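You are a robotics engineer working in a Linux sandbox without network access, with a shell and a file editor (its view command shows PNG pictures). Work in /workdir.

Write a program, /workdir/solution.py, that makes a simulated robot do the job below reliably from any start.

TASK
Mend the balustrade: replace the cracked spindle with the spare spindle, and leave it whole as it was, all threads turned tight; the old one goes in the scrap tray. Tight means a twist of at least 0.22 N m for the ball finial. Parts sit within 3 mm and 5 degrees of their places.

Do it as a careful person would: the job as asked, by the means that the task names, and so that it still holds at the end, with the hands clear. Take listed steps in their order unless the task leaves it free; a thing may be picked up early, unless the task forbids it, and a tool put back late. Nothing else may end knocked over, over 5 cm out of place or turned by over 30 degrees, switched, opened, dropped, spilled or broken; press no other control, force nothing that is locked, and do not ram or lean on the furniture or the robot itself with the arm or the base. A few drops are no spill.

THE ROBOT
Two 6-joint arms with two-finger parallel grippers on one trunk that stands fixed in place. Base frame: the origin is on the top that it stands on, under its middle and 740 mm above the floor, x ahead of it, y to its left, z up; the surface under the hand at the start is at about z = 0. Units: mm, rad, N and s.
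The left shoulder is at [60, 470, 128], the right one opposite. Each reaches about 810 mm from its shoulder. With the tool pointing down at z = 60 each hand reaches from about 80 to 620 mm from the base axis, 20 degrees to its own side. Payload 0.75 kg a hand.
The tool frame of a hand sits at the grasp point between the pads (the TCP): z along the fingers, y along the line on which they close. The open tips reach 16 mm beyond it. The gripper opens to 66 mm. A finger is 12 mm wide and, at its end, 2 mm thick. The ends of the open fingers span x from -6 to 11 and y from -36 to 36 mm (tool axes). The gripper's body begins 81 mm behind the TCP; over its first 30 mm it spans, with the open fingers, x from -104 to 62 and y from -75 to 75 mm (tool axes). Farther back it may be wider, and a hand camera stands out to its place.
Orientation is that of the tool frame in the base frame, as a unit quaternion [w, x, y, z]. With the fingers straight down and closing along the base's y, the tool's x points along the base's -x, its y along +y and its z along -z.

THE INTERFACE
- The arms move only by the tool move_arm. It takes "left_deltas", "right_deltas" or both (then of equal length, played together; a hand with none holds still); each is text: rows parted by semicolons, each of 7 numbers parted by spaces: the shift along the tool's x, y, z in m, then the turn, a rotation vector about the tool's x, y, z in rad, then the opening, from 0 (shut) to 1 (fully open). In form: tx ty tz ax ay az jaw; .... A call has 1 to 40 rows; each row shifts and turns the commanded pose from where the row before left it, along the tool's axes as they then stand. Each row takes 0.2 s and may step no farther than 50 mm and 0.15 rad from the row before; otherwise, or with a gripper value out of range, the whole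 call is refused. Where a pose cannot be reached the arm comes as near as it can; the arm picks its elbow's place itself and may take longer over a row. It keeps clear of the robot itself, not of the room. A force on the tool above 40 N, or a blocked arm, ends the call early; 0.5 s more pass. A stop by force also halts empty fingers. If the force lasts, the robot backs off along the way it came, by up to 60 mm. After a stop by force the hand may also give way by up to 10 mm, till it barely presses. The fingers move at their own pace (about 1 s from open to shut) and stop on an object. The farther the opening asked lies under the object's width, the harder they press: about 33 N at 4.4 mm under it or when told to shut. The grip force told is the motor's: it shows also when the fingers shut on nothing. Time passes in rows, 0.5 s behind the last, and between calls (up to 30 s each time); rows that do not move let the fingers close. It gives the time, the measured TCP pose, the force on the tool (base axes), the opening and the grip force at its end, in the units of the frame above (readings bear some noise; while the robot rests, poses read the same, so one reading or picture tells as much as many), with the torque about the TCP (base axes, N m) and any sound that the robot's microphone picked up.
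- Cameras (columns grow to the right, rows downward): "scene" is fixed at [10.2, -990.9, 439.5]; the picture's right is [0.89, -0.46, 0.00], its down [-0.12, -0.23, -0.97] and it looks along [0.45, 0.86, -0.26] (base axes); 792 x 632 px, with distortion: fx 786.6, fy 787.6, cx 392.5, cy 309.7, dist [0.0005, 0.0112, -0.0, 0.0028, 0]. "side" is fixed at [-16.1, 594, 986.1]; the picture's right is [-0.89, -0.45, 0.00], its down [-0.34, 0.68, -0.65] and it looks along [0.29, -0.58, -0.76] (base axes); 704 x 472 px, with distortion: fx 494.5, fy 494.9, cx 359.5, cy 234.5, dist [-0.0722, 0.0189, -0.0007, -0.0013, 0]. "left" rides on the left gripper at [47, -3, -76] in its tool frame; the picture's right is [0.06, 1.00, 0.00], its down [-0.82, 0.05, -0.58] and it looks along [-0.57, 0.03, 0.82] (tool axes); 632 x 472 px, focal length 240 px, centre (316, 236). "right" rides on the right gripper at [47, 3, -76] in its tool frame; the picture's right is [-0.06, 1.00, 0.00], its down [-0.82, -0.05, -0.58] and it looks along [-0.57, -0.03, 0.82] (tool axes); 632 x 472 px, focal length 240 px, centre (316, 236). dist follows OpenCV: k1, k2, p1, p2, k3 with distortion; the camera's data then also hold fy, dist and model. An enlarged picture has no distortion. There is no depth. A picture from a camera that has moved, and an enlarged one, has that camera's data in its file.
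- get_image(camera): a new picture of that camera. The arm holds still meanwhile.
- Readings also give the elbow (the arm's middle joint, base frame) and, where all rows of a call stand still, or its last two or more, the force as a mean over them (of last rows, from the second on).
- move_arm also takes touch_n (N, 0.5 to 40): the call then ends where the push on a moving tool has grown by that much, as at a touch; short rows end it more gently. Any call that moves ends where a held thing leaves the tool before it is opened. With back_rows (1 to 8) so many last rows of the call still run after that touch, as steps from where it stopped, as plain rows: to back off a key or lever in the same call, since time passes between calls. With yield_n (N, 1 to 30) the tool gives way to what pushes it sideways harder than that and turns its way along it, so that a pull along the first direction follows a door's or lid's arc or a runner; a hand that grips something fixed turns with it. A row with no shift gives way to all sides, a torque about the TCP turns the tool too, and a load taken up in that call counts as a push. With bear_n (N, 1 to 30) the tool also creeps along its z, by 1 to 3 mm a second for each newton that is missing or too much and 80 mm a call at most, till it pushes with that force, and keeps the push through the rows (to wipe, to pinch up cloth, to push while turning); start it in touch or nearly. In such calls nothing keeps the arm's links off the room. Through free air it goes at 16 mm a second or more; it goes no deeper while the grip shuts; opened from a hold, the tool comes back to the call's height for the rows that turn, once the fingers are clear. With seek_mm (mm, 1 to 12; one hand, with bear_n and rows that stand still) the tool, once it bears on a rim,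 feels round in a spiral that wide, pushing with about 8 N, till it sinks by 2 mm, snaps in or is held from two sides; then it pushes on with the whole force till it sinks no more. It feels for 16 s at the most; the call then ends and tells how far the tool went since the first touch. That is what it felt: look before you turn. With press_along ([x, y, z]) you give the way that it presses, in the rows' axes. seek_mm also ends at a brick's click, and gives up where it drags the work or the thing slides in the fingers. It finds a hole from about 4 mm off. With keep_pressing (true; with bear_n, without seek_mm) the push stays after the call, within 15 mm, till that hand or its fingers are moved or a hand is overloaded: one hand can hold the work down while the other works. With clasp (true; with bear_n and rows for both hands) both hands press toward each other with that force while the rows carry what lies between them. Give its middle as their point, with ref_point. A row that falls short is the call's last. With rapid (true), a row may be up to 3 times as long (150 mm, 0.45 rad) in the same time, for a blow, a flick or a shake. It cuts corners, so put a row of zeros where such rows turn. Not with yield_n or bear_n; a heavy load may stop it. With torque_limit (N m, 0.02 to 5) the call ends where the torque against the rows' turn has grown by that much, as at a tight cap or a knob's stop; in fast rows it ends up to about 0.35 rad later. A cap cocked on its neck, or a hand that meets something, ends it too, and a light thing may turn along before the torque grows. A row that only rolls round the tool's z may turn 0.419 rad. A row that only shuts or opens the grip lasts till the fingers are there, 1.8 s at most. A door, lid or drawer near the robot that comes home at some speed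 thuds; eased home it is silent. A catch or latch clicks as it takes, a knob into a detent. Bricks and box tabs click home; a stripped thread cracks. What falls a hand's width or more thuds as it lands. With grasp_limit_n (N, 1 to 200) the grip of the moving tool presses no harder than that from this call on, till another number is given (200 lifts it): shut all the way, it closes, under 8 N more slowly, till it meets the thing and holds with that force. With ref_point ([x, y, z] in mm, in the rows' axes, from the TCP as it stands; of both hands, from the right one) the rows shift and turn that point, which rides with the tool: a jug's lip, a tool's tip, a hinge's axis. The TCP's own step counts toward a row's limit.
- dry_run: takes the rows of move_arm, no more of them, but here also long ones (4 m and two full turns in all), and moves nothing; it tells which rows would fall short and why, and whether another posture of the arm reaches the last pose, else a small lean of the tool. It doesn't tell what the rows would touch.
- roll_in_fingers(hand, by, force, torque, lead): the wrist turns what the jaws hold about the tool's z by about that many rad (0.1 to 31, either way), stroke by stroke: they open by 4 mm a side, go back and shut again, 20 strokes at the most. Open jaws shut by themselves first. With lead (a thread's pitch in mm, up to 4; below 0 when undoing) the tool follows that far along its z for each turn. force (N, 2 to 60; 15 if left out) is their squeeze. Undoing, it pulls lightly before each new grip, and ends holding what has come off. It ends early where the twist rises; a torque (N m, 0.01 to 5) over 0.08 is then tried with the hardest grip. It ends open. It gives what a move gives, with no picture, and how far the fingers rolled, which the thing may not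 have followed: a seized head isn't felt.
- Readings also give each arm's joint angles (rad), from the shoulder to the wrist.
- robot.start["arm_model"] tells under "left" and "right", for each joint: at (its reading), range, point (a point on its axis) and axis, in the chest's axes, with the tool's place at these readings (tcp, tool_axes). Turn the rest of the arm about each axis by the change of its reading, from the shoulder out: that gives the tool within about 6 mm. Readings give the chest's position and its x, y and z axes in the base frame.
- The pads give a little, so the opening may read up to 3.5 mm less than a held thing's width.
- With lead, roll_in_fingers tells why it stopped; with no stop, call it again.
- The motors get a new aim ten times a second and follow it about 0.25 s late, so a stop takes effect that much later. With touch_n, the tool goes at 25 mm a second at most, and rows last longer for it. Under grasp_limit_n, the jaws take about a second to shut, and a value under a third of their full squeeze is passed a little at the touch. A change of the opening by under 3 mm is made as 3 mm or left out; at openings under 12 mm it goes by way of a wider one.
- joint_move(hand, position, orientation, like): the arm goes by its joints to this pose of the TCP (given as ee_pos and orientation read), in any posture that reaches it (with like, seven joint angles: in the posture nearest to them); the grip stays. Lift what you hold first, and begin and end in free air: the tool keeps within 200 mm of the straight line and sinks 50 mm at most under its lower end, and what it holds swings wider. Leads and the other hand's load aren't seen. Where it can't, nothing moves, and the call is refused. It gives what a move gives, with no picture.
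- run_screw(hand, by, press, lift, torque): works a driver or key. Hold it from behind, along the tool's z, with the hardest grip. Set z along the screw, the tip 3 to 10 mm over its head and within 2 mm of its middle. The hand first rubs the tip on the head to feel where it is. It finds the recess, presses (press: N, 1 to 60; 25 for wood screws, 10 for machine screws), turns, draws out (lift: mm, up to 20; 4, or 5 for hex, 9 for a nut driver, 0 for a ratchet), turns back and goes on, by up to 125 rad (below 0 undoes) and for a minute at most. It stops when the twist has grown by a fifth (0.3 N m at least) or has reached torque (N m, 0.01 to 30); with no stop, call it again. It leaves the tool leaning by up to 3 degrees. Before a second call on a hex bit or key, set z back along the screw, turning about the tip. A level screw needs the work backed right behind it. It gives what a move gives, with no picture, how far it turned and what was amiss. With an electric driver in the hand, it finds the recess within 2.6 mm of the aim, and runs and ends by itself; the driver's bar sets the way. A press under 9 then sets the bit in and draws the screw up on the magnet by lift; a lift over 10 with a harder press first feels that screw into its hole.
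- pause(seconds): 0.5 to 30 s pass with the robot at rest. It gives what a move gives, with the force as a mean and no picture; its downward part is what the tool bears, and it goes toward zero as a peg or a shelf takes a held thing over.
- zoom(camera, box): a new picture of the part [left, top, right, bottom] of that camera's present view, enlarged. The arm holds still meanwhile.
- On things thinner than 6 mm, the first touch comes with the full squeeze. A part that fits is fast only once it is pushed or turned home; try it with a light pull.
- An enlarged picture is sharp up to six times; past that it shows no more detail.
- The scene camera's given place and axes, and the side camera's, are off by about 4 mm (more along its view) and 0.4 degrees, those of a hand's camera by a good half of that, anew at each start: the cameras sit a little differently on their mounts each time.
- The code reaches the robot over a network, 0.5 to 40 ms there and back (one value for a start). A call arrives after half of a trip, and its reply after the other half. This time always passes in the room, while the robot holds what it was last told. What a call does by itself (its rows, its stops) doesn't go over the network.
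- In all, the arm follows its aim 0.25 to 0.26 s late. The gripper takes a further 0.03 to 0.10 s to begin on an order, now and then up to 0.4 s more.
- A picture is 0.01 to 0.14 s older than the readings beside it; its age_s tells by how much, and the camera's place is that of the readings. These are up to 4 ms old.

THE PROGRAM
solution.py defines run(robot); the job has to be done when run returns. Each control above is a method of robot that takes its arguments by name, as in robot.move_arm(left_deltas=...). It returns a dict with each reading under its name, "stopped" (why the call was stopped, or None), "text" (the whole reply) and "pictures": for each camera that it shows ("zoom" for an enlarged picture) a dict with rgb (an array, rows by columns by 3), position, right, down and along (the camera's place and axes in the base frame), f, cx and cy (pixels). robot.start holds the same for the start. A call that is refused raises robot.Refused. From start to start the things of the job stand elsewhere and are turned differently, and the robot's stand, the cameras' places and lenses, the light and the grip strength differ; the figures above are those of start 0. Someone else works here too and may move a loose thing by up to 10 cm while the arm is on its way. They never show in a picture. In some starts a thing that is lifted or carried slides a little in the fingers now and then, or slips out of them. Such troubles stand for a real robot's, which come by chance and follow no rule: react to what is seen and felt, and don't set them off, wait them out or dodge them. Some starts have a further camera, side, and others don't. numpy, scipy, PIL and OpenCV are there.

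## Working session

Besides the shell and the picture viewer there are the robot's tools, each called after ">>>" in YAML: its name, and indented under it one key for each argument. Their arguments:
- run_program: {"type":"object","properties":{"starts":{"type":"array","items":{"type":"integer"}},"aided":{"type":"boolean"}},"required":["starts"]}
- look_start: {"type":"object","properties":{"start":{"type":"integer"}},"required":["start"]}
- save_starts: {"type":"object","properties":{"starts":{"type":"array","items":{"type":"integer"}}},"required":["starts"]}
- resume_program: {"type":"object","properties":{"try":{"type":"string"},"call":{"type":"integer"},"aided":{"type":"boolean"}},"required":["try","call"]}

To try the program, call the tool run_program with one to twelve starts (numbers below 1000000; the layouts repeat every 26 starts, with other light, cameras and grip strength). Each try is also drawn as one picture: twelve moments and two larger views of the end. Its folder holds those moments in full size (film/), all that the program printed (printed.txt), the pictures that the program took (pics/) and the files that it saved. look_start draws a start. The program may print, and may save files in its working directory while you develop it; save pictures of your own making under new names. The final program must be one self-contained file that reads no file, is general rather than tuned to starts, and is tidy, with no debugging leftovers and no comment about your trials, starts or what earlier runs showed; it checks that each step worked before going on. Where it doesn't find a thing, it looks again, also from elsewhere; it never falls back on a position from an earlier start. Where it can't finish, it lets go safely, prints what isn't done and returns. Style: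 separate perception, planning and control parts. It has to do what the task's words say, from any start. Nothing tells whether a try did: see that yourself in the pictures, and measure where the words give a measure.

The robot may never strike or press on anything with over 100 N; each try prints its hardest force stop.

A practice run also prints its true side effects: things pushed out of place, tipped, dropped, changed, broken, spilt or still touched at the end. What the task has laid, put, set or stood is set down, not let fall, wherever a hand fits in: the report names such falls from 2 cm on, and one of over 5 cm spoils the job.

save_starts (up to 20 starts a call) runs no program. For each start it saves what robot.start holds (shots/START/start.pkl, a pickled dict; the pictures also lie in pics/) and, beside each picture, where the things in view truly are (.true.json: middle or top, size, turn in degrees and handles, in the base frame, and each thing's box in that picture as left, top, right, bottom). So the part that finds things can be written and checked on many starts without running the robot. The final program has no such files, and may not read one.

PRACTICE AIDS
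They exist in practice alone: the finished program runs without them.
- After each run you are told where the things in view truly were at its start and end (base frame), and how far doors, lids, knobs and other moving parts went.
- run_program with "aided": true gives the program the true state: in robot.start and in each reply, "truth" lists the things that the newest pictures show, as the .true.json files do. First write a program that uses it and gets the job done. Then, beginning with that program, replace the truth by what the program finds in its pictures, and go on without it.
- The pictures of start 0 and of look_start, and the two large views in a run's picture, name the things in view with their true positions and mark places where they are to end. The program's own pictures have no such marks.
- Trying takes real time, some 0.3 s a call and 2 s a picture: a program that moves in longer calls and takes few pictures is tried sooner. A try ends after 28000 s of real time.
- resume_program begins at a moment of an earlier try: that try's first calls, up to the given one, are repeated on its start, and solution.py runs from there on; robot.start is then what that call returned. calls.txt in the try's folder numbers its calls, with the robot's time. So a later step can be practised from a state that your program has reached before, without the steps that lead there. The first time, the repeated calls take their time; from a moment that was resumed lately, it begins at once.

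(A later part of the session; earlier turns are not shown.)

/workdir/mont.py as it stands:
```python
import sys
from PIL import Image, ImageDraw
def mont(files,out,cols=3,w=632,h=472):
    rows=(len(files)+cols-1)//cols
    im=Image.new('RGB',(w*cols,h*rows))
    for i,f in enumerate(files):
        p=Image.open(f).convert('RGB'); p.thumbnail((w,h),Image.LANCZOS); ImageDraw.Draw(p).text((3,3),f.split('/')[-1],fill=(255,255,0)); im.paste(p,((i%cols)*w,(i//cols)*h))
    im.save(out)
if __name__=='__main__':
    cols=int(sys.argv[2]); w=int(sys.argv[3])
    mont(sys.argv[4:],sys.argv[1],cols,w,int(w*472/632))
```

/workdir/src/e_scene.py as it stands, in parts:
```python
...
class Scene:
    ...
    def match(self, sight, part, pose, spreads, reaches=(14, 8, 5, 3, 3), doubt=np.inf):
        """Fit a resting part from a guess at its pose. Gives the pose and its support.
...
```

```bash
cd /workdir && show(){ awk -v a=$2 -v b=$3 '{n=substr($1,2)+0} n>=a&&n<=b' runs/$1/log.txt | grep -v -E "refine|search|locate|TROUBLE in (discard|pick|take)|>> (pick_up|recover|find)|twisted|  mv " | sed -E 's/ +/ /g; s/; the commanded pose is now the measured one//' | cut -c1-${4:-190}; echo; }; declare -f show > show.sh; show 016_start49 256 285; show 016_start27 294 335;  show 016_start51 606 680 | grep -v "route"
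```

```text
[261] load rail [ -1.5 1.1 162.8] rv[0.1 0.4 0.1] corr [-0.2 0.6 0.3] [-0.2 0.2 -0.1] mid [ -1.4 1.1 170.8] top rail [ -2. 1. 171.] yaw -90.0 tilt 0
[261] >> park right
[261] route right [ -1 1 191] [-128 -8 191] -> [-127.6 -7.5 170.7] face 90.3 tilt 0.5 room 1500 40
[265] load rail [-128.6 -6.8 152. ] rv[ 0.3 0.2 -0.1] corr [-0.3 0.1 0.4] [-0.2 -0.1 0. ] mid [-128.6 -6.8 160. ] top rail [-128. -7. 160.] yaw -90.0 tilt 0
[265] route right [-128 -7 173] [-128 -8 69] -> [-127.6 -7.7 49.1] face 90.3 tilt 0.6 room 40 40
[266] CALL move_arm {'grasp_limit_n': 200} | stopped in row 6 (right hand): the held thing left the tool | F [0.9, 1.4, 0.9] M [-0.05, 0.01, 0.06] gap 0.0 12.8
[266] TROUBLE in park the rail slipped out of the fingers
[268] >> take_off rail
[268] route right [-128 -10 111] [-100 -10 111] [-100 -7 230] [-129 -7 230] -> [-128.6 -6.8 230. ] face -0.1 tilt 0.0 room 50 45
[274] spot_seated rail False [-128.6 -6.8 152. ] rv[ 0.3 0.2 -0.1] tilt 0 mid [-128.6 -6.8 160. ] top rail [-127. -10. 8.] yaw -90.0 tilt 0
[274] spot rail True [-126.3 -10.6 -0.3] rv[-0.2 0. 0.3] tilt 0 mid [-126.3 -10.6 7.7] top rail [-127. -10. 8.] yaw -90.0 tilt 0
[274] >> reach_for rail
[275] route right [-129 -9 229] [-126 -10 59] -> [-126.3 -10.4 59.2] face 90.3 tilt 0.2 room 36 20
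[277] confirm rail True [-126.8 -9.9 1. ] rv[-0.3 -0. 0.4] tilt 0 mid [-126.8 -9.9 9. ] top rail [-127. -10. 8.] yaw -90.0 tilt 0
[283] took rail gap 31.2 grip [-0.1 -0.1 18.8] rv[ 127.4 -127.2 0.1] [0.9 1. 1. 0.9 0.7 0.6]

[299] load cracked [ -1. -33.2 55.7] rv[-1.8 -0.4 -0.2] corr [-2.1 -0.6 0.9] [ 0.2 -1.4 0. ] mid [ -1.4 -31.6 104.6] cracked spindle [ -2. -31. 105.] yaw -90.0 tilt 2
[299] route left [-60 -31 153] [-67 4 253] [-60 345 253] [ 0 345 253] -> [ -0. 345. 215.] face -0.0 tilt 0.0 room 32 20
[301] CALL move_arm {'grasp_limit_n': 200} | heard: thud stopped in row 6 (left hand): the held thing left the tool | F [0.3, 0.3, -1.8] M [0.02, 0.03, 0.05] gap 0.0 21.0
[301] TROUBLE in find the cracked spindle slipped out of the fingers
[303] >> discard
[303] route left [-68 4 251] [ 4 512 331] -> [ 3.7 512.2 330.7] face -1.0 tilt 0.2 room 1500 43
[305] route right [ 9 -327 329] [-62 -34 230] -> [-62.2 -33.8 230. ] face 72.1 tilt 0.0 room 1500 68
[309] spot_seated cracked spindle False [-61.7 -35.8 55.8] rv[-2.3 -0.6 -0.4] tilt 2 mid [-62.2 -33.8 104.8] spindle [ 0. -87. 71.] yaw -90.0 tilt 0
[309] spot cracked spindle False [-61.7 -35.8 55.8] rv[-2.3 -0.6 -0.4] tilt 2 mid [-62.2 -33.8 104.8] spindle [ 0. -87. 71.] yaw -90.0 tilt 0
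[309] route right [-63 -33 229] [-62 -34 300] -> [-62.2 -33.8 300. ] face 72.1 tilt 0.0 room 1500 99
[312] spot_seated cracked spindle False [-61.7 -35.8 55.8] rv[-2.3 -0.6 -0.4] tilt 2 mid [-62.2 -33.8 104.8] spindle [ 0. -87. 71.] yaw -90.0 tilt 0
[312] spot cracked spindle False [-61.7 -35.8 55.8] rv[-2.3 -0.6 -0.4] tilt 2 mid [-62.2 -33.8 104.8] spindle [ 0. -87. 71.] yaw -90.0 tilt 0
[312] route right [-60 -35 302] [-62 -34 300] -> [-62.2 -33.8 300. ] face 162.1 tilt 0.0 room 1500 99
[315] spot_seated cracked spindle False [-61.7 -35.8 55.8] rv[-2.3 -0.6 -0.4] tilt 2 mid [-62.2 -33.8 104.8] spindle [ 0. -87. 71.] yaw -90.0 tilt 0
[315] spot cracked spindle True [-75.2 32.8 12.3] rv[-91.4 -10.2 9.8] tilt 92 mid [-85.9 80.6 10.8] cracked spindle [-86. 80. 10.] yaw -172.0 tilt 91
[315] >> reach_for cracked spindle
[315] route right [-61 -32 299] [ 8 -326 331] -> [ 8.1 -326.1 330.9] face -0.9 tilt 0.3 room 1500 99
[317] route left [ 5 512 332] [-98 136 79] -> [-98.5 136.4 58.7] face -77.3 tilt 15.0 room 15 0
[322] confirm cracked spindle True [-75.7 31.9 11.3] rv[-89.9 -10. 9.9] tilt 90 mid [-86.4 79.7 11.1] cracked spindle [-86. 80. 10.] yaw -172.0 tilt 91
[328] took cracked spindle gap 17.1 grip [-88.5 -1.9 32.9] rv[79.9 80.1 61.8] [1. 0.9 0.8 0.6 0.9 0.7]
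[335] load cracked [-74.2 32.5 45. ] rv[-89.7 -10.1 10.1] corr [0. 1.2 0.1] [-0. 0.1 -0. ] mid [-85.1 80.3 45. ] cracked spindle [-85. 80. 44.] yaw -169.0 tilt 91
[335] route left [-95 124 194] [-60 124 194] [-60 345 215] [ 0 345 215] -> [ -0. 345. 215.] face -0.0 tilt 0.0 room 15 5

[626] CALL move_arm {'grasp_limit_n': 12, 'torque_limit': 0.15} | stopped in row 8 (left hand): the torque grew by the amount asked | F [1.4, 0.2, 0.8] M [0.01, 0.01, -0.13] gap 33.3 10.4
[630] CALL move_arm {'grasp_limit_n': 12, 'torque_limit': 0.15} | stopped in row 3 (left hand): the torque grew by the amount asked | F [-0.1, 1.6, 0.2] M [-0.02, -0.03, -0.1] gap 31.6 6.6
[632] >> inspect finial
[636] spot_seated finial False [ 1.6 146.8 136.4] rv[ 0.5 0.1 -5.1] tilt 0 mid [ 1.6 146.6 158.1] ball finial [ 0. 145. 160.] yaw 95.0 tilt 0
[641] spot_seated finial True [ -1.6 144.7 140.2] rv[0. 0. 0.] tilt 0 mid [ -1.6 144.7 161.9] ball finial [ 0. 145. 160.] yaw 95.0 tilt 0
[641] TROUBLE in fit_finial a finial did not run down to the rail
[643] >> fit_finial finial
[643] >> reach_for finial
[653] >> twist_off left
```

```bash
cd /workdir && for p in finial rail "spare spindle"; do echo $p; grep -h "spot_seated $p" runs/01[456]_start*/log.txt | sed -E 's/.*(True|False) \[ *([^]]*)\].*/\1 \2/' | awk '$1=="True"{printf "%s,%s ",$2,$4} $1=="False"{printf "F "}'; echo; done; grep -E "^\[(636|641)\]" runs/016_start51/log.txt | cut -c1-170; python3 mont.py pics/a.png 2 600 runs/016_start51/o636_fit_dark.jpg runs/016_start51/o641_fit_dark.jpg
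```

```text
finial
-0.7,138.7 -1.7,139.1 -1.4,139.2 -1.5,139.1 -0.9,138.9 -1.6,139.1 -1.2,139.1 -1.3,138.8 -1.2,139.3 -0.6,138.3 F -1.2,139.8 -0.,138.7 F -0.8,139. 0.1,138.9 -1.2,139.3 -1.,138.7 -1.2,139.4 -1.,139.1 -0.9,138.7 -1.5,139.3 -0.8,139. -1.3,139.1 F -0.4,138.2 -0.6,138.3 -1.7,139.5 -1.5,138.8 -0.9,139.1 -0.9,138.9 -1.1,139.4 -0.9,138.7 -1.1,139.3 -1.2,139.1 -1.3,139.3 -1.2,138.7 -1.6,139.2 -1.1,138.8 -0.3,137.9 -1.4,139.3 F -1.,139.4 F -0.6,139.1 -1.3,139.2 -1.3,139.3 -1.,138.9 -0.8,138.6 -0.6,138.5 -1.3,139.3 -0.3,138.3 -0.6,138.4 -1.6,139.3 -2.1,139.5 F -1.2,139.8 F -1.6,140.2 F -1.5,139.3 
rail
0.1,121.4 F F -0.5,121.4 0.2,121.5 -0.5,121.5 0.6,121.7 0.8,121.8 0.2,121.7 -0.1,121.4 0.1,121.3 -1.,121.2 -0.1,121.3 0.1,121.3 -0.4,121.8 -0.1,121.5 1.1,121.6 0.2,121.6 -1.,121.5 0.2,121.5 0.5,121.1 0.4,121.6 -0.5,121.5 0.8,121.4 -0.1,121.3 F -0.1,121.8 0.5,121.3 0.8,121.7 
spare spindle
-0.1,22.7 -0.1,21.6 -0.,22.5 -0.2,22.1 -0.,23.5 -0.3,22.8 0.5,23.7 0.3,23. -0.,22.9 -0.2,23.1 -0.1,23.4 0.,23.1 0.5,22.2 -0.,23.2 0.3,23. -0.2,23.2 0.2,22.7 0.,22.8 0.6,22.2 F -0.1,24.2 -0.3,23.2 -0.5,23.3 -0.4,23.6 -0.1,23.4 0.4,21.9 F 0.1,22.8 
[636]   locate [-89.4 206.2 254.7] face -179.8 tilt 0.5 corr [-0.2  0.6 -0.1] [0.3 0.1 0. ] n 71 share 0.90
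[636]   refine dark [ -0.4 145.3 136. ] rv[0. 0. 0.] corr [-0.4  0.3 -2. ] [0. 0. 0.] n 7 share 1.00 | mid [ -0.4 145.3 157.7] ball finial [  0. 145. 160.] yaw 95.0 tilt 
[636]   refine dark [ -0.9 146.3 138.7] rv[0. 0. 0.] corr [-0.9  1.3 -7.3] [0. 0. 0.] n 9 share 1.00 | mid [ -0.9 146.3 160.4] ball finial [  0. 145. 160.] yaw 95.0 tilt 
[636]   spot_seated finial False [  1.6 146.8 136.4] rv[ 0.5  0.1 -5.1] tilt 0 mid [  1.6 146.6 158.1] ball finial [  0. 145. 160.] yaw 95.0 tilt 0
[636]   route left [-89 206 315] [-35 145 315] -> [-35. 145. 235.] face -0.0 tilt 0.0 room 1500 25
[641]   locate [-35.1 145.3 234.1] face -0.2 tilt 0.4 corr [-0.1  0.2  0.3] [ 0.1  0.  -0. ] n 113 share 0.93
[641]   refine dark [ -1.4 144.7 139.8] rv[0. 0. 0.] corr [-1.4 -0.3  1.8] [0. 0. 0.] n 39 share 0.74 | mid [ -1.4 144.7 161.5] ball finial [  0. 145. 160.] yaw 95.0 tilt
[641]   refine dark [ -1.6 144.7 140.2] rv[0. 0. 0.] corr [-1.6 -0.3 -5.8] [0. 0. 0.] n 40 share 0.75 | mid [ -1.6 144.7 161.9] ball finial [  0. 145. 160.] yaw 95.0 tilt
[641]   spot_seated finial True [ -1.6 144.7 140.2] rv[0. 0. 0.] tilt 0 mid [ -1.6 144.7 161.9] ball finial [  0. 145. 160.] yaw 95.0 tilt 0
[641] TROUBLE in fit_finial a finial did not run down to the rail
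[641] >> recover 
```

View /workdir/pics/a.png

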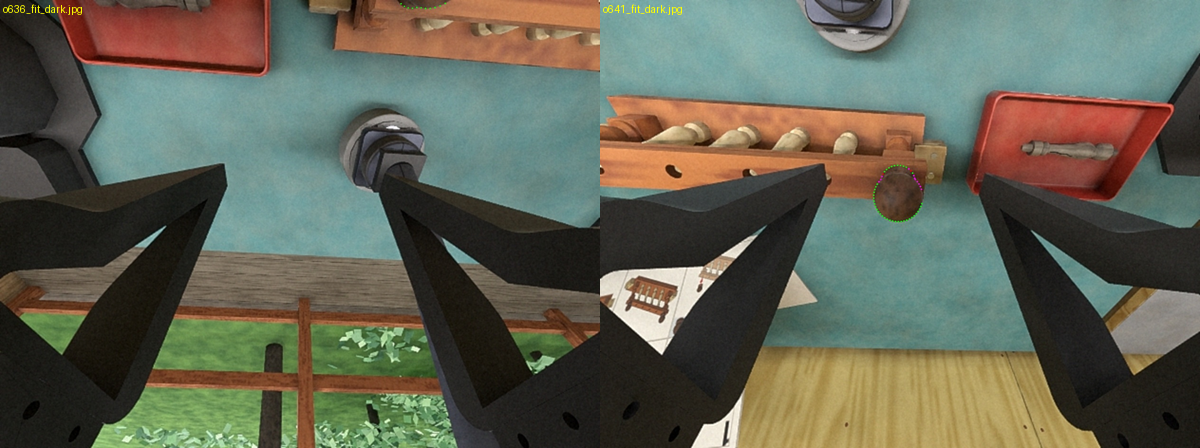

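```bash
cd /workdir && cat > slides.py <<'EOF'
import re,glob,sys,numpy as np
for f in sorted(glob.glob(f'runs/{sys.argv[1]}_start*/log.txt')):
    prev=None
    for l in open(f):
        if ' took ' in l or '>> pick_up' in l: prev=None
        m=re.match(r'\[(\d+)\]\s+load (\S+) \[(.*?)\] rv\[(.*?)\] corr \[(.*?)\] \[(.*?)\] mid \[(.*?)\] (.*?) \[(.*?)\] yaw (\S+) tilt (\S+)',l)
        if not m: continue
        A=lambda i:np.array(m[i].split(),float)
        from scipy.spatial.transform import Rotation as Ro
        est=np.degrees(np.arccos(Ro.from_rotvec(np.radians(A(4))).as_matrix()[2,2])); d=A(7)-A(9)
        slid=prev is not None and (np.abs(A(5)).max()>1.8 or np.abs(A(6)).max()>2)
        if abs(est-float(m[11]))>3.5 or slid or np.abs(d[:2]).max()>3: print(f[5:16],m[1],m[2],'est tilt %.0f true %s'%(est,m[11]),'err',d.round(1),'corr',A(5),A(6) if slid else '', 'z %.0f'%A(7)[2])
        prev=1
EOF
python3 slides.py '01[456]' | cut -c1-150 | head -50
```

```text
014_start51 376 cracked est tilt 79 true 72 err [ 0.7 -2.6  0. ] corr [-7.   0.8  9.7]  z 64
014_start51 379 cracked est tilt 65 true 56 err [ 0.1 -2.4  0.7] corr [ 0.2  0.4 -1.5]  z 198
015_start33 353 spare est tilt 2 true 1 err [ 0.6  3.3 -6.5] corr [ 0.4 -0.7 -0.1] [-0.   2.2 -0. ] z 98
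015_start33 365 spare est tilt 1 true 1 err [ 0.4  3.3 -6.7] corr [ 0.8  0.1 -0.1]  z 96
015_start38 346 spare est tilt 1 true 1 err [-0.4  1.  -0.2] corr [ 1.9  0.3 -0. ] [-0.2  1.  -0. ] z 98
015_start39 261 rail est tilt 0 true 0 err [-1.   0.8 -1.6] corr [-0.  -0.1  2.4] [0.5 0.2 0.2] z 156
015_start39 358 spare est tilt 1 true 1 err [ 0.1  0.8 -1.2] corr [2.3 0.4 0. ] [-0.2  1.3  0. ] z 98
015_start44 443 finial est tilt 0 true 7 err [-0.1  0.8 -0.3] corr [-0.6  1.1 -2.7]  z 51
015_start44 446 finial est tilt 1 true 7 err [-0.4  0.   0.6] corr [ 0.4  0.1 -0.5]  z 191
015_start44 448 finial est tilt 0 true 6 err [ 0.1 -1.3 -0.4] corr [-0.5 -0.   0.6]  z 181
015_start45 453 finial est tilt 0 true 7 err [-0.2 -0.8  0.5] corr [-0.  -0.3 -2.1]  z 50
015_start45 457 finial est tilt 0 true 4 err [1.1 0.4 0.6] corr [-0.3 -0.  -0.2]  z 190
015_start45 460 finial est tilt 0 true 5 err [0.  0.  0.1] corr [ 0.4 -0.1 -0.3]  z 182
016_start26 572 finial est tilt 0 true 5 err [-0.7  0.2  0.7] corr [ 0.1 -1.4 -1.2]  z 48
016_start26 575 finial est tilt 1 true 6 err [0.2 0.4 0.7] corr [-0.1 -0.2 -0.1]  z 188
016_start26 577 finial est tilt 0 true 5 err [ 0.8  0.2 -0.2] corr [ 0.3  0.1 -0.3]  z 184
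016_start27 340 cracked est tilt 72 true 72 err [-0.6  0.4  1.2] corr [2.8 0.6 4.5] [-0.7  2.9 -0. ] z 192
016_start27 590 finial est tilt 0 true 8 err [ 0.5 -1.5  0.6] corr [-0.7 -1.1 -2.5]  z 51
016_start27 595 finial est tilt 0 true 8 err [ 1.3 -0.1  0.3] corr [ 0.4 -0.2 -0.5]  z 187
016_start27 597 finial est tilt 0 true 7 err [-1.1 -0.6  0.4] corr [ 0.6  0.  -0.7]  z 182
016_start31 350 spare est tilt 1 true 2 err [ 0.9  0.3 -0.3] corr [2.6 0.2 0. ] [-0.2  1.5 -0. ] z 98
016_start31 359 spare est tilt 2 true 2 err [ 0.6  0.7 -0.2] corr [ 2.4 -0.8 -0.1] [ 0.5  1.7 -0. ] z 98
016_start31 451 finial est tilt 0 true 8 err [ 0.4 -0.7  0.3] corr [-0.6 -0.  -2.8]  z 50
016_start31 457 finial est tilt 0 true 8 err [1.3 0.1 0.3] corr [ 0.4  0.  -0.6]  z 188
016_start31 459 finial est tilt 0 true 8 err [0.4 0.1 0.3] corr [-0.3  0.   0.5]  z 181
016_start31 473 finial est tilt 0 true 6 err [ 0.7 -0.4 -0.2] corr [ 0.3  0.3 -1.2]  z 185
016_start42 588 finial est tilt 0 true 5 err [0.7 0.4 1.1] corr [-0.1  0.2 -2.4]  z 50
016_start42 593 finial est tilt 0 true 5 err [0.3 0.  0.5] corr [-0.  -0.1  0. ]  z 188
016_start42 595 finial est tilt 0 true 5 err [-0.2 -0.4  0.2] corr [ 0.3  0.1 -0.4]  z 180
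016_start47 352 spare est tilt 1 true 1 err [ 0.5  0.8 -0.2] corr [ 2.2  0.2 -0. ] [-0.1  1.3  0. ] z 99
016_start48 349 spare est tilt 1 true 1 err [ 0.2  0.3 -0.4] corr [2.9 0.  0.1] [0.  1.6 0. ] z 98
016_start48 440 finial est tilt 0 true 5 err [ 0.3 -1.   0.7] corr [ 0.1  1.1 -1.5]  z 49
016_start48 443 finial est tilt 0 true 4 err [0.4 0.2 0.3] corr [ 0.1  0.1 -0.2]  z 189
016_start48 445 finial est tilt 0 true 5 err [0.1 0.3 0.6] corr [-0.6 -0.2 -0.7]  z 183
016_start49 567 finial est tilt 0 true 6 err [ 0.   0.2 -0.6] corr [ 0.7  0.5 -0.6]  z 50
016_start49 571 finial est tilt 0 true 5 err [ 1.3  0.6 -0.1] corr [-0.   0.1 -0.2]  z 189
016_start49 574 finial est tilt 0 true 6 err [0.  0.2 0.6] corr [0.2 0.  0. ]  z 184
016_start49 703 finial est tilt 0 true 4 err [0.7 2.1 2.9] corr [ 1.7 -0.  -2.1] [-0.  0.  0.] z 192
016_start49 705 finial est tilt 0 true 4 err [ 0.  -2.9  1.9] corr [ 0.1 -0.1 -0.2]  z 181
016_start51 263 rail est tilt 0 true 1 err [-0.3  0.5  0.6] corr [-0.2 -0.   4. ] [ 0.1  0.2 -0.1] z 155
```

```bash
cd /workdir && wc -l src/*.py && cat src/i_job.py
```

```text
    89 src/a_geom.py
   336 src/b_edges.py
   139 src/c_models.py
   115 src/d_search.py
   232 src/e_scene.py
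   122 src/f_kin.py
   177 src/g_plan.py
   216 src/h_arm.py
   500 src/i_job.py
   119 src/z_debug.py
  2045 total


# ======================================================================================
# The job
# ======================================================================================

PITCH, STROKE = 1.25, 4.6
RISE = PITCH * STROKE / (2 * np.pi)
# The twist that is aimed at and the least that passes, beyond the wrist's friction, in N m.
FIRM, TIGHT = 0.32, 0.26
# Rounds of views (x, y, heading in degrees) for the left hand, in the base frame; the right hand mirrors them.
SURVEYS = (((330, 240, 0), (240, 220, 0), (160, 220, 0), (230, 260, -70), (230, 260, -160), (230, 260, 70)),
           ((400, 200, -30), (300, 130, 0), (200, 130, 0), (300, 130, -90)))
# Places over the whole table from which a missing thing is looked for, in the base frame.
SWEEP = np.array([[x, y, 0] for x in (120, 300, 480) for y in (-560, -380, -200, 0, 200, 380, 560)])
# Sideways offsets at which a part is offered to its hole, one after the other.
OFFERS = np.vstack([np.zeros((3, 3)), 1.0 * ring(np.arange(4) * np.pi / 2), np.zeros((1, 3)),
                    1.8 * ring(np.arange(6) * np.pi / 3 + 0.5)])


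class Worker:
    """Both hands, with the skills that the job is made of. Only one hand is at work at a time."""

    def __init__(self, robot):
        self.hands = [Hand(robot, side) for side in ('left', 'right')]
        self.scene, self.busy, self.reserved = Scene(), None, []

    # ---- getting about

    def nearest_hands(self, point):
        return sorted(self.hands, key=lambda hand: np.linalg.norm((hand.shoulder() - point)[:2]))

    def employ(self, hand):
        """The hand to go on with, with the other one out of its way. A hand that holds something stays at work."""
        if self.busy and self.busy.load:
            return self.busy
        if self.busy not in (None, hand):
            self.rest(self.busy)
        self.busy = hand
        return hand

    def travel(self, hand, pose, within=(3.0, 1.5)):
        route = plan_route(self.scene.room_without(hand.load), hand, pose)
        if route is None:
            raise Trouble(f'the {hand.side} hand cannot reach its goal')
        for target in (*route, pose):
            if max(hand.miss(target)) > 3:
                hand.move(target, pace=22 if hand.load else 30)
                hand.settle(target, (6.0, 3.0), 3)
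        hand.settle(pose, within)

    def rest(self, hand):
        self.travel(hand, hand.calibration.base() @ hand_pose((240, 420 * hand.sign, 330), 0), (9, 4))

    def look_from(self, place, height, turn=0.0, along=None):
        """Look at a place from above, facing away from the shoulder but for a turn, or along a given heading."""
        hand = self.employ(self.nearest_hands(place)[0])
        facing = hand.bearing(place) + turn
        if along is not None:
            facing += wrapped(along - facing, np.pi)
        self.travel(hand, plan_lookout(self.scene.room_without(hand.load), hand, place, height, facing), (6, 3))
        if hand.load:
            return self.scene.check_load(hand)
        hand.set_jaws(hand.FULL_GAP)
        return self.scene.look(hand)

    # ---- finding things

    def find(self, part):
        """Look for a loose part: where it was, then from higher up and other sides, then all over the table."""
        last, base = apply(part.pose, part.middle), self.hands[0].calibration.base()
        across = heading(part.pose) if part in (self.scene.rail, self.scene.tray) else None
        first = {Finial: 130, Container: 215}.get(type(part), 230) if not part.dropped else 230
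        views = [(last, first, 0, across, 130), (last, 300, 0, across, 220),
                 (last, 300, 90 * DEG, None, 260), (last, 300, -90 * DEG, None, 260)]
        places = sorted(apply(base, SWEEP), key=lambda place: np.linalg.norm(place - last))
        views += [(place, 300, turn * DEG, None, 330) for turn in (0, 120, -120) for place in places]
        for place, height, turn, along, radius in views:
            sight = self.look_from(place, height, turn, along)
            if part.dropped and self.scene.spot_seated(sight, part) or self.scene.spot([sight], part, place, radius):
                return
        raise Trouble(f'the {part.name} was not found')

    def inspect(self, part):
        """Measure a seated part, if need be from a second place, and tell whether it sits where it belongs."""
        for aside, height in ((-35, 235), (25, 235)) if isinstance(part, Rail) else ((-90, 205), (-35, 235)):
            sight = self.look_from(part.home[:3, 3] + [aside, 0, 0], height, along=0.0)
            if self.scene.spot_seated(sight, part) and is_home(part):
                return True
        return False

    # ---- picking up and setting down

    def reach_for(self, part, goal):
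        """Bring open fingers round a part, if possible those of the hand that is nearest to its goal."""
        for hand in self.nearest_hands(goal):
            grasp = roomiest(self.scene.room_without(part), hand, list_grasps(hand, part))
            if grasp is not None:
                break
        else:
            raise Trouble(f'the {part.name} is out of reach')
        self.employ(hand).set_jaws(part.width + 24)
        self.travel(hand, backed(grasp, 40))
        sight, subject = self.scene.look(hand), part if part in self.scene.parts else self.scene.block
        before = subject.pose
        if not subject.seated and not self.scene.confirm(sight, subject):
            raise Trouble(f'the {part.name} is not where it was')
        if subject is not part:
            part.pose = part.seat = shifted(subject.pose, BLOCK_TOP * UP)
        grasps = list_grasps(hand, part)
        hand.approach(min(grasps, key=lambda pose: np.linalg.norm(difference(pose, grasp)[3:])))
        return hand

    def pick_up(self, part, goal):
        """Get a part into a hand, clear of whatever it sat in or on."""
        if self.busy and self.busy.load is part:
            return self.busy
        scene, block = self.scene, self.scene.block
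        in_block = part is scene.spare and block.shapes is not BLOCK
        if in_block:
            self.find(block)
            part.pose = shifted(block.pose, BLOCK_TOP * UP)
        elif not part.seated:
            self.find(part)
        hand = self.reach_for(part, goal)
        if isinstance(part, Finial) and part.seated:
            self.twist_off(hand, part)
        else:
            hand.take(part)
        if in_block:
            block.name, block.shapes, part.seated = 'block', BLOCK, True
            scene.add(part)
        hand.rise({Finial: 26, Rail: 42, Spindle: 36}[type(part)])
        part.seated = part.dropped = False
        scene.check_load(hand)
        return hand

    def park(self, hand, near):
        """Stand a held finial or rail on a free part of the table."""
        part = hand.load
        for _ in range(3):
            tool = plan_parking(self.scene.room_without(part, self.reserved), hand, part, hand.grip, near)
            if tool is None:
                raise Trouble(f'there is no room for the {part.name} on the table')
            goal = tool @ hand.grip
            self.travel(hand, shifted(tool, 150 * UP), (6, 3))
            if not self.scene.refresh(self.scene.check_load(hand), part):
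                break
        self.travel(hand, shifted(goal @ inverse(hand.grip), 28 * UP))
        self.scene.check_load(hand)
        tool = goal @ inverse(hand.grip)
        for height in (16, 10, 6):
            hand.move(shifted(tool, height * UP), pace=8)
        hand.sink(shifted(tool, 6 * UP), 14)
        part.dropped = hand.holds_aslant()
        hand.let_go()
        part.pose = frame(part.place * [1, 1, 0], rot_z(heading(part.pose)))
        hand.back_off()

    def lay(self, hand, beds):
        """Lay a held spindle down flat: its foot first, then it swings down in a light grip."""
        part = hand.load
        arc = plan_laying(self.scene.room_without(part), hand, beds)
        if arc is None:
            raise Trouble(f'there is no place in reach to lay the {part.name}')
        self.travel(hand, shifted(arc[0], 14 * UP))
        hand.move(arc[0], pace=6)
        hand.set_jaws(0, 10)
        for pose in arc[1:]:
            hand.move(pose, pace=8)
        hand.let_go()
        self.scene.lose(part)
        part.pose = frame(arc[-1][:3, 3] - part.middle)
        hand.back_off(120)

    def set_down(self, hand, near):
        if isinstance(hand.load, Spindle):
            self.lay(hand, list_beds(self.scene.room_without(hand.load), hand, near))
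        else:
            self.park(hand, near)

    def pass_on(self, hand, goal):
        """Leave the load where the other hand can take it, as this one does not reach its goal."""
        name = hand.load.name
        self.set_down(hand, (self.hands[0].shoulder() + self.hands[1].shoulder()) / 2)
        raise Trouble(f'the {hand.side} hand cannot bring the {name} to its place')

    def offer(self, hand, target, mouth, offset):
        """Bring the load to just above the mouth of its hole. target(place) poses the tool."""
        hand.move(target(mouth + 14 * UP), pace=12)
        hand.settle(target(mouth + 14 * UP), (3, 1))
        self.scene.check_load(hand)
        for height in (9, 5, 3, 1.5):
            hand.move(target(mouth + offset + height * UP), pace=4)
        return target(mouth + offset + 1.5 * UP)

    # ---- threads

    def regrip(self, hand, finial, height, turn, squeeze=200):
        """Take a seated finial anew, with the wrist turned so that it has a whole stroke ahead of it."""
        if hand.load:
            hand.let_go()
        finial.pose = frame((*finial.home[:2, 3], np.clip(height, RAIL_TOP, STUD_TOP - 2)))
        grasp = hand_pose(finial.place + (BALL_HEIGHT + 2) * UP, hand.bearing(finial.place) - turn / 2)
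        hand.move(grasp)
        hand.settle(grasp)
        hand.take(finial, squeeze)

    def twist_off(self, hand, finial):
        height = finial.place[2]
        for stroke in range(18):
            self.regrip(hand, finial, height + stroke * RISE, STROKE)
            hand.twist(STROKE, RISE)
            if hand.comes_up():
                return
        raise Trouble('a finial did not come off')

    def start_thread(self, hand, finial):
        """Set the held finial on its stud and turn it until a light pull shows that the thread has taken."""
        mouth = finial.home[:3, 3] + (STUD_TOP - 1.5 - RAIL_TOP) * UP
        facing = hand.bearing(mouth) + STROKE / 2
        for offset in OFFERS:
            start = self.offer(hand, lambda place: upright(place, hand.grip, facing), mouth, offset)
            hand.sink(start, 8)
            hand.set_jaws(0, 12)
            finial.seated = True
            hand.twist(-STROKE, -RISE, 0.2, torque_limit=0.15)
            hand.set_jaws(0)
            if not hand.comes_up():
                return
            finial.seated = False
            hand.ease_off()
        raise Trouble('a finial did not take its thread')

    def run_down(self, hand, finial):
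        """Turn a finial down its thread in a light grip until it stops. Gives the torque that the idle wrist reads."""
        idle, stops = [], 0
        for stroke in range(11):
            self.regrip(hand, finial, STUD_TOP - 3 - stroke * RISE, -STROKE, 12)
            hand.twist(-STROKE, -RISE, 0.2, torque_limit=0.15)
            idle += [] if hand.stopped else [hand.torque]
            stops = stops + 1 if hand.stopped else 0
            if stops > 1:
                break
        return max(np.median(idle[:6] or [0.1]), 0)

    def tighten(self, hand, finial, idle):
        """Twist with the full grip. The fingers slip at a torque that changes as they go round the ball."""
        for _ in range(3):
            self.regrip(hand, finial, RAIL_TOP, -STROKE / 2)
            torques, most = [0.0, 0.0], 0.0
            for _ in range(80):
                hand.twist(-0.018)
                torques.append(hand.torque - idle)
                most = max(most, np.mean(torques[-3:]))
                if most > FIRM:
                    break
            if most > TIGHT:
                return
        raise Trouble('a finial did not get tight')


class Job(Worker):
    """The steps of the repair. Each one can be begun again from wherever a trouble has left things."""
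    through = False

    def survey(self):
        """Look all round from above, tie both arms to the balustrade and find the tray and the spare."""
        scene, taken = self.scene, []
        for hand in self.hands:
            hand.calibration = Calibration(hand.kinematics, np.eye(4))
            hand.set_jaws(hand.FULL_GAP)
            shots, height = [], max(hand.reading[2, 3], 330)
            for views in SURVEYS:
                for x, y, facing in views:
                    pose = hand_pose((x, y * hand.sign, height), facing * DEG * hand.sign)
                    hand.move(pose)
                    hand.settle(pose, (9, 4))
                    shots.append((hand.snap(), hand.reading))
                if scene.tie(hand, shots):
                    break
            else:
                raise Trouble('the balustrade was not found')
            hand.move(hand.calibration.base() @ hand_pose((240, 420 * hand.sign, height), 0))
            taken += [(hand, *shot) for shot in shots]
        for hand, view, reading in taken:
            scene.sight(hand, view, hand.calibration.true(reading))
        later = [self.look_from(finial.place, 240, turn * DEG) for finial in scene.finials for turn in (-50, 40)]
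        scene.room = Room()
        sights = [scene.sight(hand, view, hand.calibration.true(reading)) for hand, view, reading in taken]
        for sight in later:
            scene.room.learn(sight)
        for part in (scene.tray, scene.block):
            if not scene.spot(sights + later, part, np.zeros(3), 520):
                self.find(part)

    def reserve_room(self):
        """Keep the best place for the rail free of the finials."""
        rail, hand = self.scene.rail, self.rail_hand()
        grip = inverse(list_grasps(hand, rail)[0]) @ rail.pose
        tool = plan_parking(self.scene.room_without(None), hand, rail, grip, rail.place)
        self.reserved = [] if tool is None else [Body([Box([0, 0, 25], [80, 346, 50], 'wood')], tool @ grip)]

    def rail_hand(self):
        """The hand for the rail's middle: in case of doubt, the one on the spare's side."""
        return self.nearest_hands(5 * unit(self.scene.block.place))[0]

    def take_off(self, part):
        """Take a finial or the rail off the balustrade and stand it on the table."""
        if part is self.scene.rail:
            self.reserved = []
        goal = self.rail_hand().shoulder() if part is self.scene.rail else part.home[:3, 3]
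        hand = self.pick_up(part, goal)
        self.park(hand, part.place)

    def tell_cracked(self):
        scene = self.scene
        for aside, height in ((-35, 235), (-90, 205), (25, 235)):
            sight = self.look_from(30 * unit(scene.tray.place) + [aside, 0, 0], height, along=0.0)
            greyness = [scene.greyness(sight, part) for part in scene.spindles]
            if max(greyness) > 0.3 and np.diff(np.sort(greyness))[-1] > 0.8:
                scene.cracked = scene.spindles[int(np.argmax(greyness))]
                scene.cracked.name, scene.cracked.shapes = 'cracked spindle', spindle('grey')
                scene.spare.home = scene.cracked.home
                return
        raise Trouble('the cracked spindle could not be told from the others')

    def discard(self):
        scene, cracked, tray = self.scene, self.scene.cracked, self.scene.tray
        hand = self.pick_up(cracked, tray.place)
        if hand is not self.nearest_hands(tray.place)[0]:
            self.pass_on(hand, tray.place)
        self.find(tray)
        self.lay(hand, [shifted(tray.pose, TRAY_FLOOR * UP)])
        if not self.in_tray(cracked):
            raise Trouble('the cracked spindle does not lie in the tray')

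    def in_tray(self, part):
        tray = self.scene.tray
        self.find(tray)
        self.find(part)
        ends = apply(inverse(tray.pose) @ part.pose, [-TENON * UP, 111 * UP])
        return bool(np.all(np.abs(ends) < [62, 102, 40]))

    def fit_spare(self):
        spare = self.scene.spare
        hand = self.pick_up(spare, spare.home[:3, 3] + 30 * unit(self.scene.block.place))
        mouth = spare.home[:3, 3] + TENON * UP
        stance = roomiest(self.scene.room_without(spare), hand,
                          [upright(spare.home[:3, 3], hand.grip, hand.inward() + turn) for turn in TURNS], 60)
        if stance is None:
            self.pass_on(hand, mouth)
        facing = facing_of(stance)
        self.travel(hand, upright(mouth + 18 * UP, hand.grip, facing))
        spare.seat = spare.home
        for offset in OFFERS:
            hand.sink(self.offer(hand, lambda place: upright(place, hand.grip, facing), mouth, offset), 26)
            if spare.place[2] < BASE_TOP + TENON / 2:
                break
            hand.ease_off()
        else:
            raise Trouble('the spare spindle did not go into its hole')
        hand.let_go()
        spare.pose, spare.seated = spare.home, True
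        hand.back_off(55)
        if not self.inspect(spare):
            raise Trouble('the spare spindle does not stand in its place')

    def fit_rail(self):
        rail = self.scene.rail
        hand = self.pick_up(rail, self.rail_hand().shoulder())
        turns = [turn for turn in (0, np.pi) if hand.reaches(frame(175 * UP, rot_z(turn)) @ inverse(hand.grip))]
        if not turns:
            self.pass_on(hand, rail.home[:3, 3])
        rail.seat = frame(POST_TOP * UP, rot_z(turns[0]))

        def target(place):
            return frame(place, rail.seat[:3, :3]) @ inverse(hand.grip)

        def highest():
            self.scene.check_load(hand)
            return apply(rail.pose, [[0, y, 0] for y in POSTS])[:, 2].max()

        self.travel(hand, target((STUD_TOP + 18) * UP))
        for offset in OFFERS:
            hand.sink(self.offer(hand, target, STUD_TOP * UP, offset), 8, STEERED)
            if highest() < STUD_TOP - 1:
                break
            hand.ease_off()
        else:
            raise Trouble('the rail did not find the studs')
        rail.seated = True
        hand.sink(hand.calibration.true(hand.aimed), 30, BLIND, 10)
        hand.let_go()
        hand.back_off()
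        if not self.inspect(rail):
            raise Trouble('the rail did not go home')

    def fit_finial(self, finial):
        home = finial.home[:3, 3]
        hand = self.pick_up(finial, home)
        if hand.holds_aslant():
            self.park(hand, finial.place)
            hand = self.pick_up(finial, home)
        above = upright(home + 28 * UP, hand.grip, -np.sign(home[1]) * 90 * DEG)
        if not hand.reaches(above):
            self.pass_on(hand, home)
        self.travel(hand, above)
        self.scene.check_load(hand)
        self.start_thread(hand, finial)
        idle = self.run_down(hand, finial)
        hand.let_go()
        hand.back_off()
        if not self.inspect(finial):
            raise Trouble('a finial did not run down to the rail')
        self.tighten(self.reach_for(finial, home), finial, idle)
        hand.let_go()
        finial.pose = finial.home
        hand.back_off()

    def steps(self):
        """The steps in their order, as (what it does, method, arguments); each is yielded only once it can begin."""
        scene = self.scene
        yield 'find the parts', self.survey
        if scene.tray not in scene.parts or scene.block not in scene.parts:
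            return
        yield 'find room for the rail', self.reserve_room
        for finial in scene.finials[::-1]:
            yield 'unscrew a finial', self.take_off, finial
        if any(finial.seated for finial in scene.finials):
            return
        yield 'lift off the rail', self.take_off, scene.rail
        if scene.rail.seated:
            return
        yield 'tell the cracked spindle', self.tell_cracked
        if not scene.cracked:
            return
        yield 'put the cracked spindle in the tray', self.discard
        if scene.cracked.seated:
            return
        yield 'fit the spare spindle', self.fit_spare
        if not scene.spare.seated:
            return
        yield 'put the rail back', self.fit_rail
        if not scene.rail.seated:
            return
        for finial in scene.finials:
            yield 'screw a finial on tight', self.fit_finial, finial
        self.through = True

    def recover(self, trouble):
        """After a trouble, leave a seated part where it is and bring the hand up out of the work."""
        hand = self.busy
        if isinstance(trouble, Slip):
            self.scene.lose(trouble.part)
        if hand is None:
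            return
        if not hand.load:
            hand.set_jaws(max(hand.opening, 44))
        elif hand.load.seated and hand.load.place[2] < hand.load.seat[2, 3] + 10:
            hand.let_go()
        else:
            hand.load.seated = False
        hand.back_off(np.clip(215 - hand.pose[2, 3], 0, 45))

    def finish(self):
        """Set down what is still held, and bring the hands clear."""
        hand = self.busy
        if hand and hand.load:
            self.set_down(hand, hand.load.place)
        if hand:
            self.rest(hand)


def attempt(job, robot, step, *arguments, tries=5):
    """Carry out a step, beginning it again after each trouble. Gives the last trouble if it never works."""
    trouble = None
    for tries_left in range(tries, -1, -1):
        try:
            if trouble:
                job.recover(trouble)
            if tries_left:
                step(*arguments)
                return None
        except (Trouble, robot.Refused) as error:
            trouble = error
    return trouble


def run(robot):
    job = Job(robot)
    for name, *call in job.steps():
        trouble = attempt(job, robot, *call)
        if trouble:
            print(f'Not done: {name}, as {trouble}.')
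            attempt(job, robot, job.finish)
    if not job.through:
        print('Not done: the later steps, so the balustrade is not mended.')
    if attempt(job, robot, job.finish):
        print('Not done: bring the hands clear.')
```

```bash
cd /workdir && cat src/h_arm.py
```

```text
# ======================================================================================
# Control
# ======================================================================================


class Trouble(Exception):
    """A step did not work."""


class Slip(Trouble):
    def __init__(self, part):
        super().__init__(f'the {part.name} slipped out of the fingers')
        self.part = part


# Which parts of the pose (shift x, y, z, turn x, y, z) a move corrects from the readings.
FREE, BLIND = np.ones(6), np.zeros(6)
GUIDED, STEERED = np.array([1, 1, 0, 1, 1, 1]), np.array([1, 1, 0, 0, 0, 1])


class Arm:
    """Moves one tool to true poses in the work frame, in spite of its joints' friction."""
    FULL_GAP = 66.0

    def __init__(self, robot, side):
        self.robot, self.side, self.sign = robot, side, 1 if side == 'left' else -1
        chest = frame(robot.start['chest position'], np.array(robot.start['chest axes']).T)
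        self.kinematics = Kinematics(robot.start['arm_model'][side], chest)
        self.calibration = Calibration(self.kinematics, np.eye(4))
        self.opening, self.squeeze = self.FULL_GAP, 200
        self.lead, self.roughness = np.zeros(6), np.ones(6)
        self.note(robot.start)
        self.aimed = self.reading

    def note(self, reply):
        w, *xyz = reply[f'{self.side}_orientation']
        self.reading = frame(reply[f'{self.side}_ee_pos'], Rotation.from_quat([*xyz, w]).as_matrix())
        self.gap = reply[f'{self.side}_finger_gap']
        self.push, self.torque = reply[f'{self.side}_ft_force'][2], reply[f'{self.side}_moment'][2]
        self.stopped = reply['stopped']

    @property
    def pose(self):
        return self.calibration.true(self.reading)

    def angles(self, reading):
        return self.kinematics.solve(reading, False)

    def reaches(self, *poses):
        return all(self.kinematics.solve(self.calibration.aim(pose)) is not None for pose in poses)

    def shoulder(self):
        return apply(self.calibration.base(), self.kinematics.shoulder)

    def bearing(self, point):
        """The heading from the shoulder to a point: facing that way, the wrist is in the middle of its range."""
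        away = point - self.shoulder()
        return np.arctan2(away[1], away[0])

    def inward(self):
        """The heading along the rail that leads away from this arm."""
        return np.copysign(90 * DEG, self.bearing(np.zeros(3)))

    def between(self, start, end, pace):
        """Readings along a straight line, turning the way that the wrist allows."""
        roll = self.angles(end)[5] - self.angles(start)[5]
        roll *= np.sign(self.kinematics.axes[5] @ self.kinematics.home[:3, 2])
        swing = rotvec(end[:3, :3] @ rot_z(-roll) @ start[:3, :3].T)
        shift = end[:3, 3] - start[:3, 3]
        turn = np.linalg.norm(swing + roll * start[:3, 2]) + 0.3 * np.linalg.norm(swing)
        count = int(np.ceil(max(np.linalg.norm(shift) / pace, turn / 0.11, 1e-6)))
        return [frame(start[:3, 3] + share * shift, rot(share * swing) @ start[:3, :3] @ rot_z(share * roll))
                for share in np.arange(1, count + 1) / count]

    def line(self, start, end):
        """Roughly the poses that a move between two poses passes."""
        base = self.calibration.base()
        return [base @ pose for pose in self.between(inverse(base) @ start, inverse(base) @ end, 15)]

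    def friction(self, reading):
        """By how much each joint trails its command; the shoulder's friction grows with its load."""
        stretch = np.linalg.norm(reading[:2, 3] - self.kinematics.shoulder[:2])
        return self.roughness * [3.5, np.clip(0.04 * stretch - 7, 4, 14), 5.5, 1.2, 1.2, 4.0] / 1000

    def command(self, reading):
        """What the motors are told for the arm to stand at this reading."""
        return nudged(reading, self.kinematics.jacobian(self.angles(reading)) @ (self.lead * self.friction(reading)))

    def row(self, step=np.eye(4)):
        numbers = [*step[:3, 3] / 1000, *rotvec(step[:3, :3]), self.opening / self.FULL_GAP]
        return ' '.join(f'{number:.6f}' for number in numbers)

    def play(self, rows, **options):
        for first in range(0, len(rows), 40):
            deltas = {f'{self.side}_deltas': '; '.join(rows[first:first + 40])}
            self.note(self.robot.move_arm(**deltas, grasp_limit_n=self.squeeze, **options))
            if self.stopped:
                self.lead, self.aimed = np.zeros(6), self.reading
                return

    def move(self, *poses, pace=30.0, mode=FREE):
        """Go through the poses in straight lines, at `pace` mm a row."""
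        last = nudged(self.aimed, mode * difference(self.reading, self.aimed))
        rows, told, start = [], self.command(last), self.angles(last)
        for pose in poses:
            for reading in self.between(last, self.calibration.aim(pose), pace):
                self.lead = np.clip(self.lead + (self.angles(reading) - self.angles(last)) / 0.0025, -1, 1)
                rows.append(self.row(inverse(told) @ self.command(reading)))
                last, told = reading, self.command(reading)
        self.aimed = last
        self.play(rows + [self.row()] * (len(rows) > 2))
        if self.stopped:
            raise Trouble(f'the {self.side} arm was stopped: {self.stopped}')
        if mode is FREE and np.abs(self.angles(last) - start).max() < 0.06:
            short = (self.angles(last) - self.angles(self.reading)) * self.lead * (np.abs(self.lead) > 0.9)
            self.roughness = np.clip(self.roughness * (1 + 0.12 * np.clip(short / self.friction(last), -1, 1)), 0.6, 1.8)

    def miss(self, pose):
        """How far the tool is from a pose, in mm and degrees."""
        step = difference(pose, self.pose)
        return np.linalg.norm(step[:3]), np.linalg.norm(step[3:]) / DEG

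    def settle(self, pose, within=(2.0, 0.8), tries=4):
        """Correct the tool's pose in free air until it is near enough."""
        for _ in range(tries):
            if np.all(np.less(self.miss(pose), within)):
                return
            self.move(pose, pace=15)

    def approach(self, pose, distances=(16, 9, 5, 2, 0)):
        """Close in along the fingers in short steps, so that the joints keep turning one way."""
        for distance in distances:
            self.move(backed(pose, distance), pace=12)

    def sink(self, start, depth, mode=GUIDED, force=4.0):
        """Go down from a pose in short steps, until the tool meets something or is told to be `depth` lower."""
        heights, idle = [self.pose[2, 3]] * 5, self.push
        for count, step in enumerate(np.arange(2.0, depth + 1, 2)):
            self.move(shifted(start, -step * UP), pace=4, mode=mode)
            heights.append(self.pose[2, 3])
            pressing = self.push - idle > force and heights[-3] - heights[-1] < 1.5
            if count and pressing or count > 3 and heights[-6] - heights[-1] < 2:
                return

    def set_jaws(self, opening, squeeze=200):
        self.opening, self.squeeze = opening, squeeze
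        self.play([self.row()] * 3)

    def twist(self, angle, rise=0.0, step=0.35, **options):
        """Turn the downward tool anticlockwise about its own axis while it rises."""
        count = int(np.ceil(abs(angle) / step))
        self.aimed = self.aimed @ frame((0, 0, -rise), rot_z(-angle))
        self.play([self.row(frame((0, 0, -rise / count), rot_z(-angle / count)))] * count, **options)


class Hand(Arm):
    """An arm with its camera and what it holds."""

    def __init__(self, robot, side):
        self.load, self.grip = None, np.eye(4)
        self.mount, self.table = CAMERA_MOUNTS[side], np.zeros(3)
        super().__init__(robot, side)

    def snap(self):
        return View(self.robot.get_image(camera=self.side)['pictures'][self.side])

    def play(self, rows, **options):
        super().play(rows, **options)
        if self.load and self.gap < 0.6 * self.load.width:
            part, self.load = self.load, None
            raise Slip(part)
        if self.load:
            self.load.pose = self.pose @ self.grip

    def take(self, part, squeeze=200):
        self.set_jaws(0, squeeze)
        if not -6 < self.gap - part.width < 4:
            self.set_jaws(min(part.width + 24, self.FULL_GAP))
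            raise Trouble(f'the fingers did not close on the {part.name}')
        part.measured = False
        self.load, self.grip = part, inverse(self.pose) @ part.pose

    def holds_aslant(self):
        return self.grip[2, 2] > -np.cos(12 * DEG)

    def let_go(self):
        part, self.load = self.load, None
        self.set_jaws(part.width + 20)

    def back_off(self, height=45.0):
        self.move(shifted(self.pose, height * UP), pace=15)

    def ease_off(self):
        """Stop pressing, and come up a little the way the tool went down."""
        self.move(shifted(self.calibration.true(self.aimed), 12 * UP), pace=5, mode=BLIND)

    def rise(self, height):
        """Draw the load straight up, pulling harder step by step if it sticks."""
        start = self.pose
        for step in (*range(4, int(height), 6), height, height):
            if self.pose[2, 3] < start[2, 3] + step - 3:
                self.move(shifted(start, min(step, self.pose[2, 3] - start[2, 3] + 8) * UP), pace=6)
        self.settle(shifted(start, height * UP), (3, 1.5), 3)
        if self.pose[2, 3] < start[2, 3] + height - 6:
            raise Trouble(f'the {self.load.name} is stuck')

    def comes_up(self):
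        """Try the load with a light pull, and ease off again if it is fast."""
        before, aimed = self.pose, self.calibration.true(self.aimed)
        self.move(shifted(before, 6 * UP), mode=BLIND)
        if self.pose[2, 3] > before[2, 3] + 1.5:
            return True
        self.move(aimed, mode=BLIND)
        return False
```

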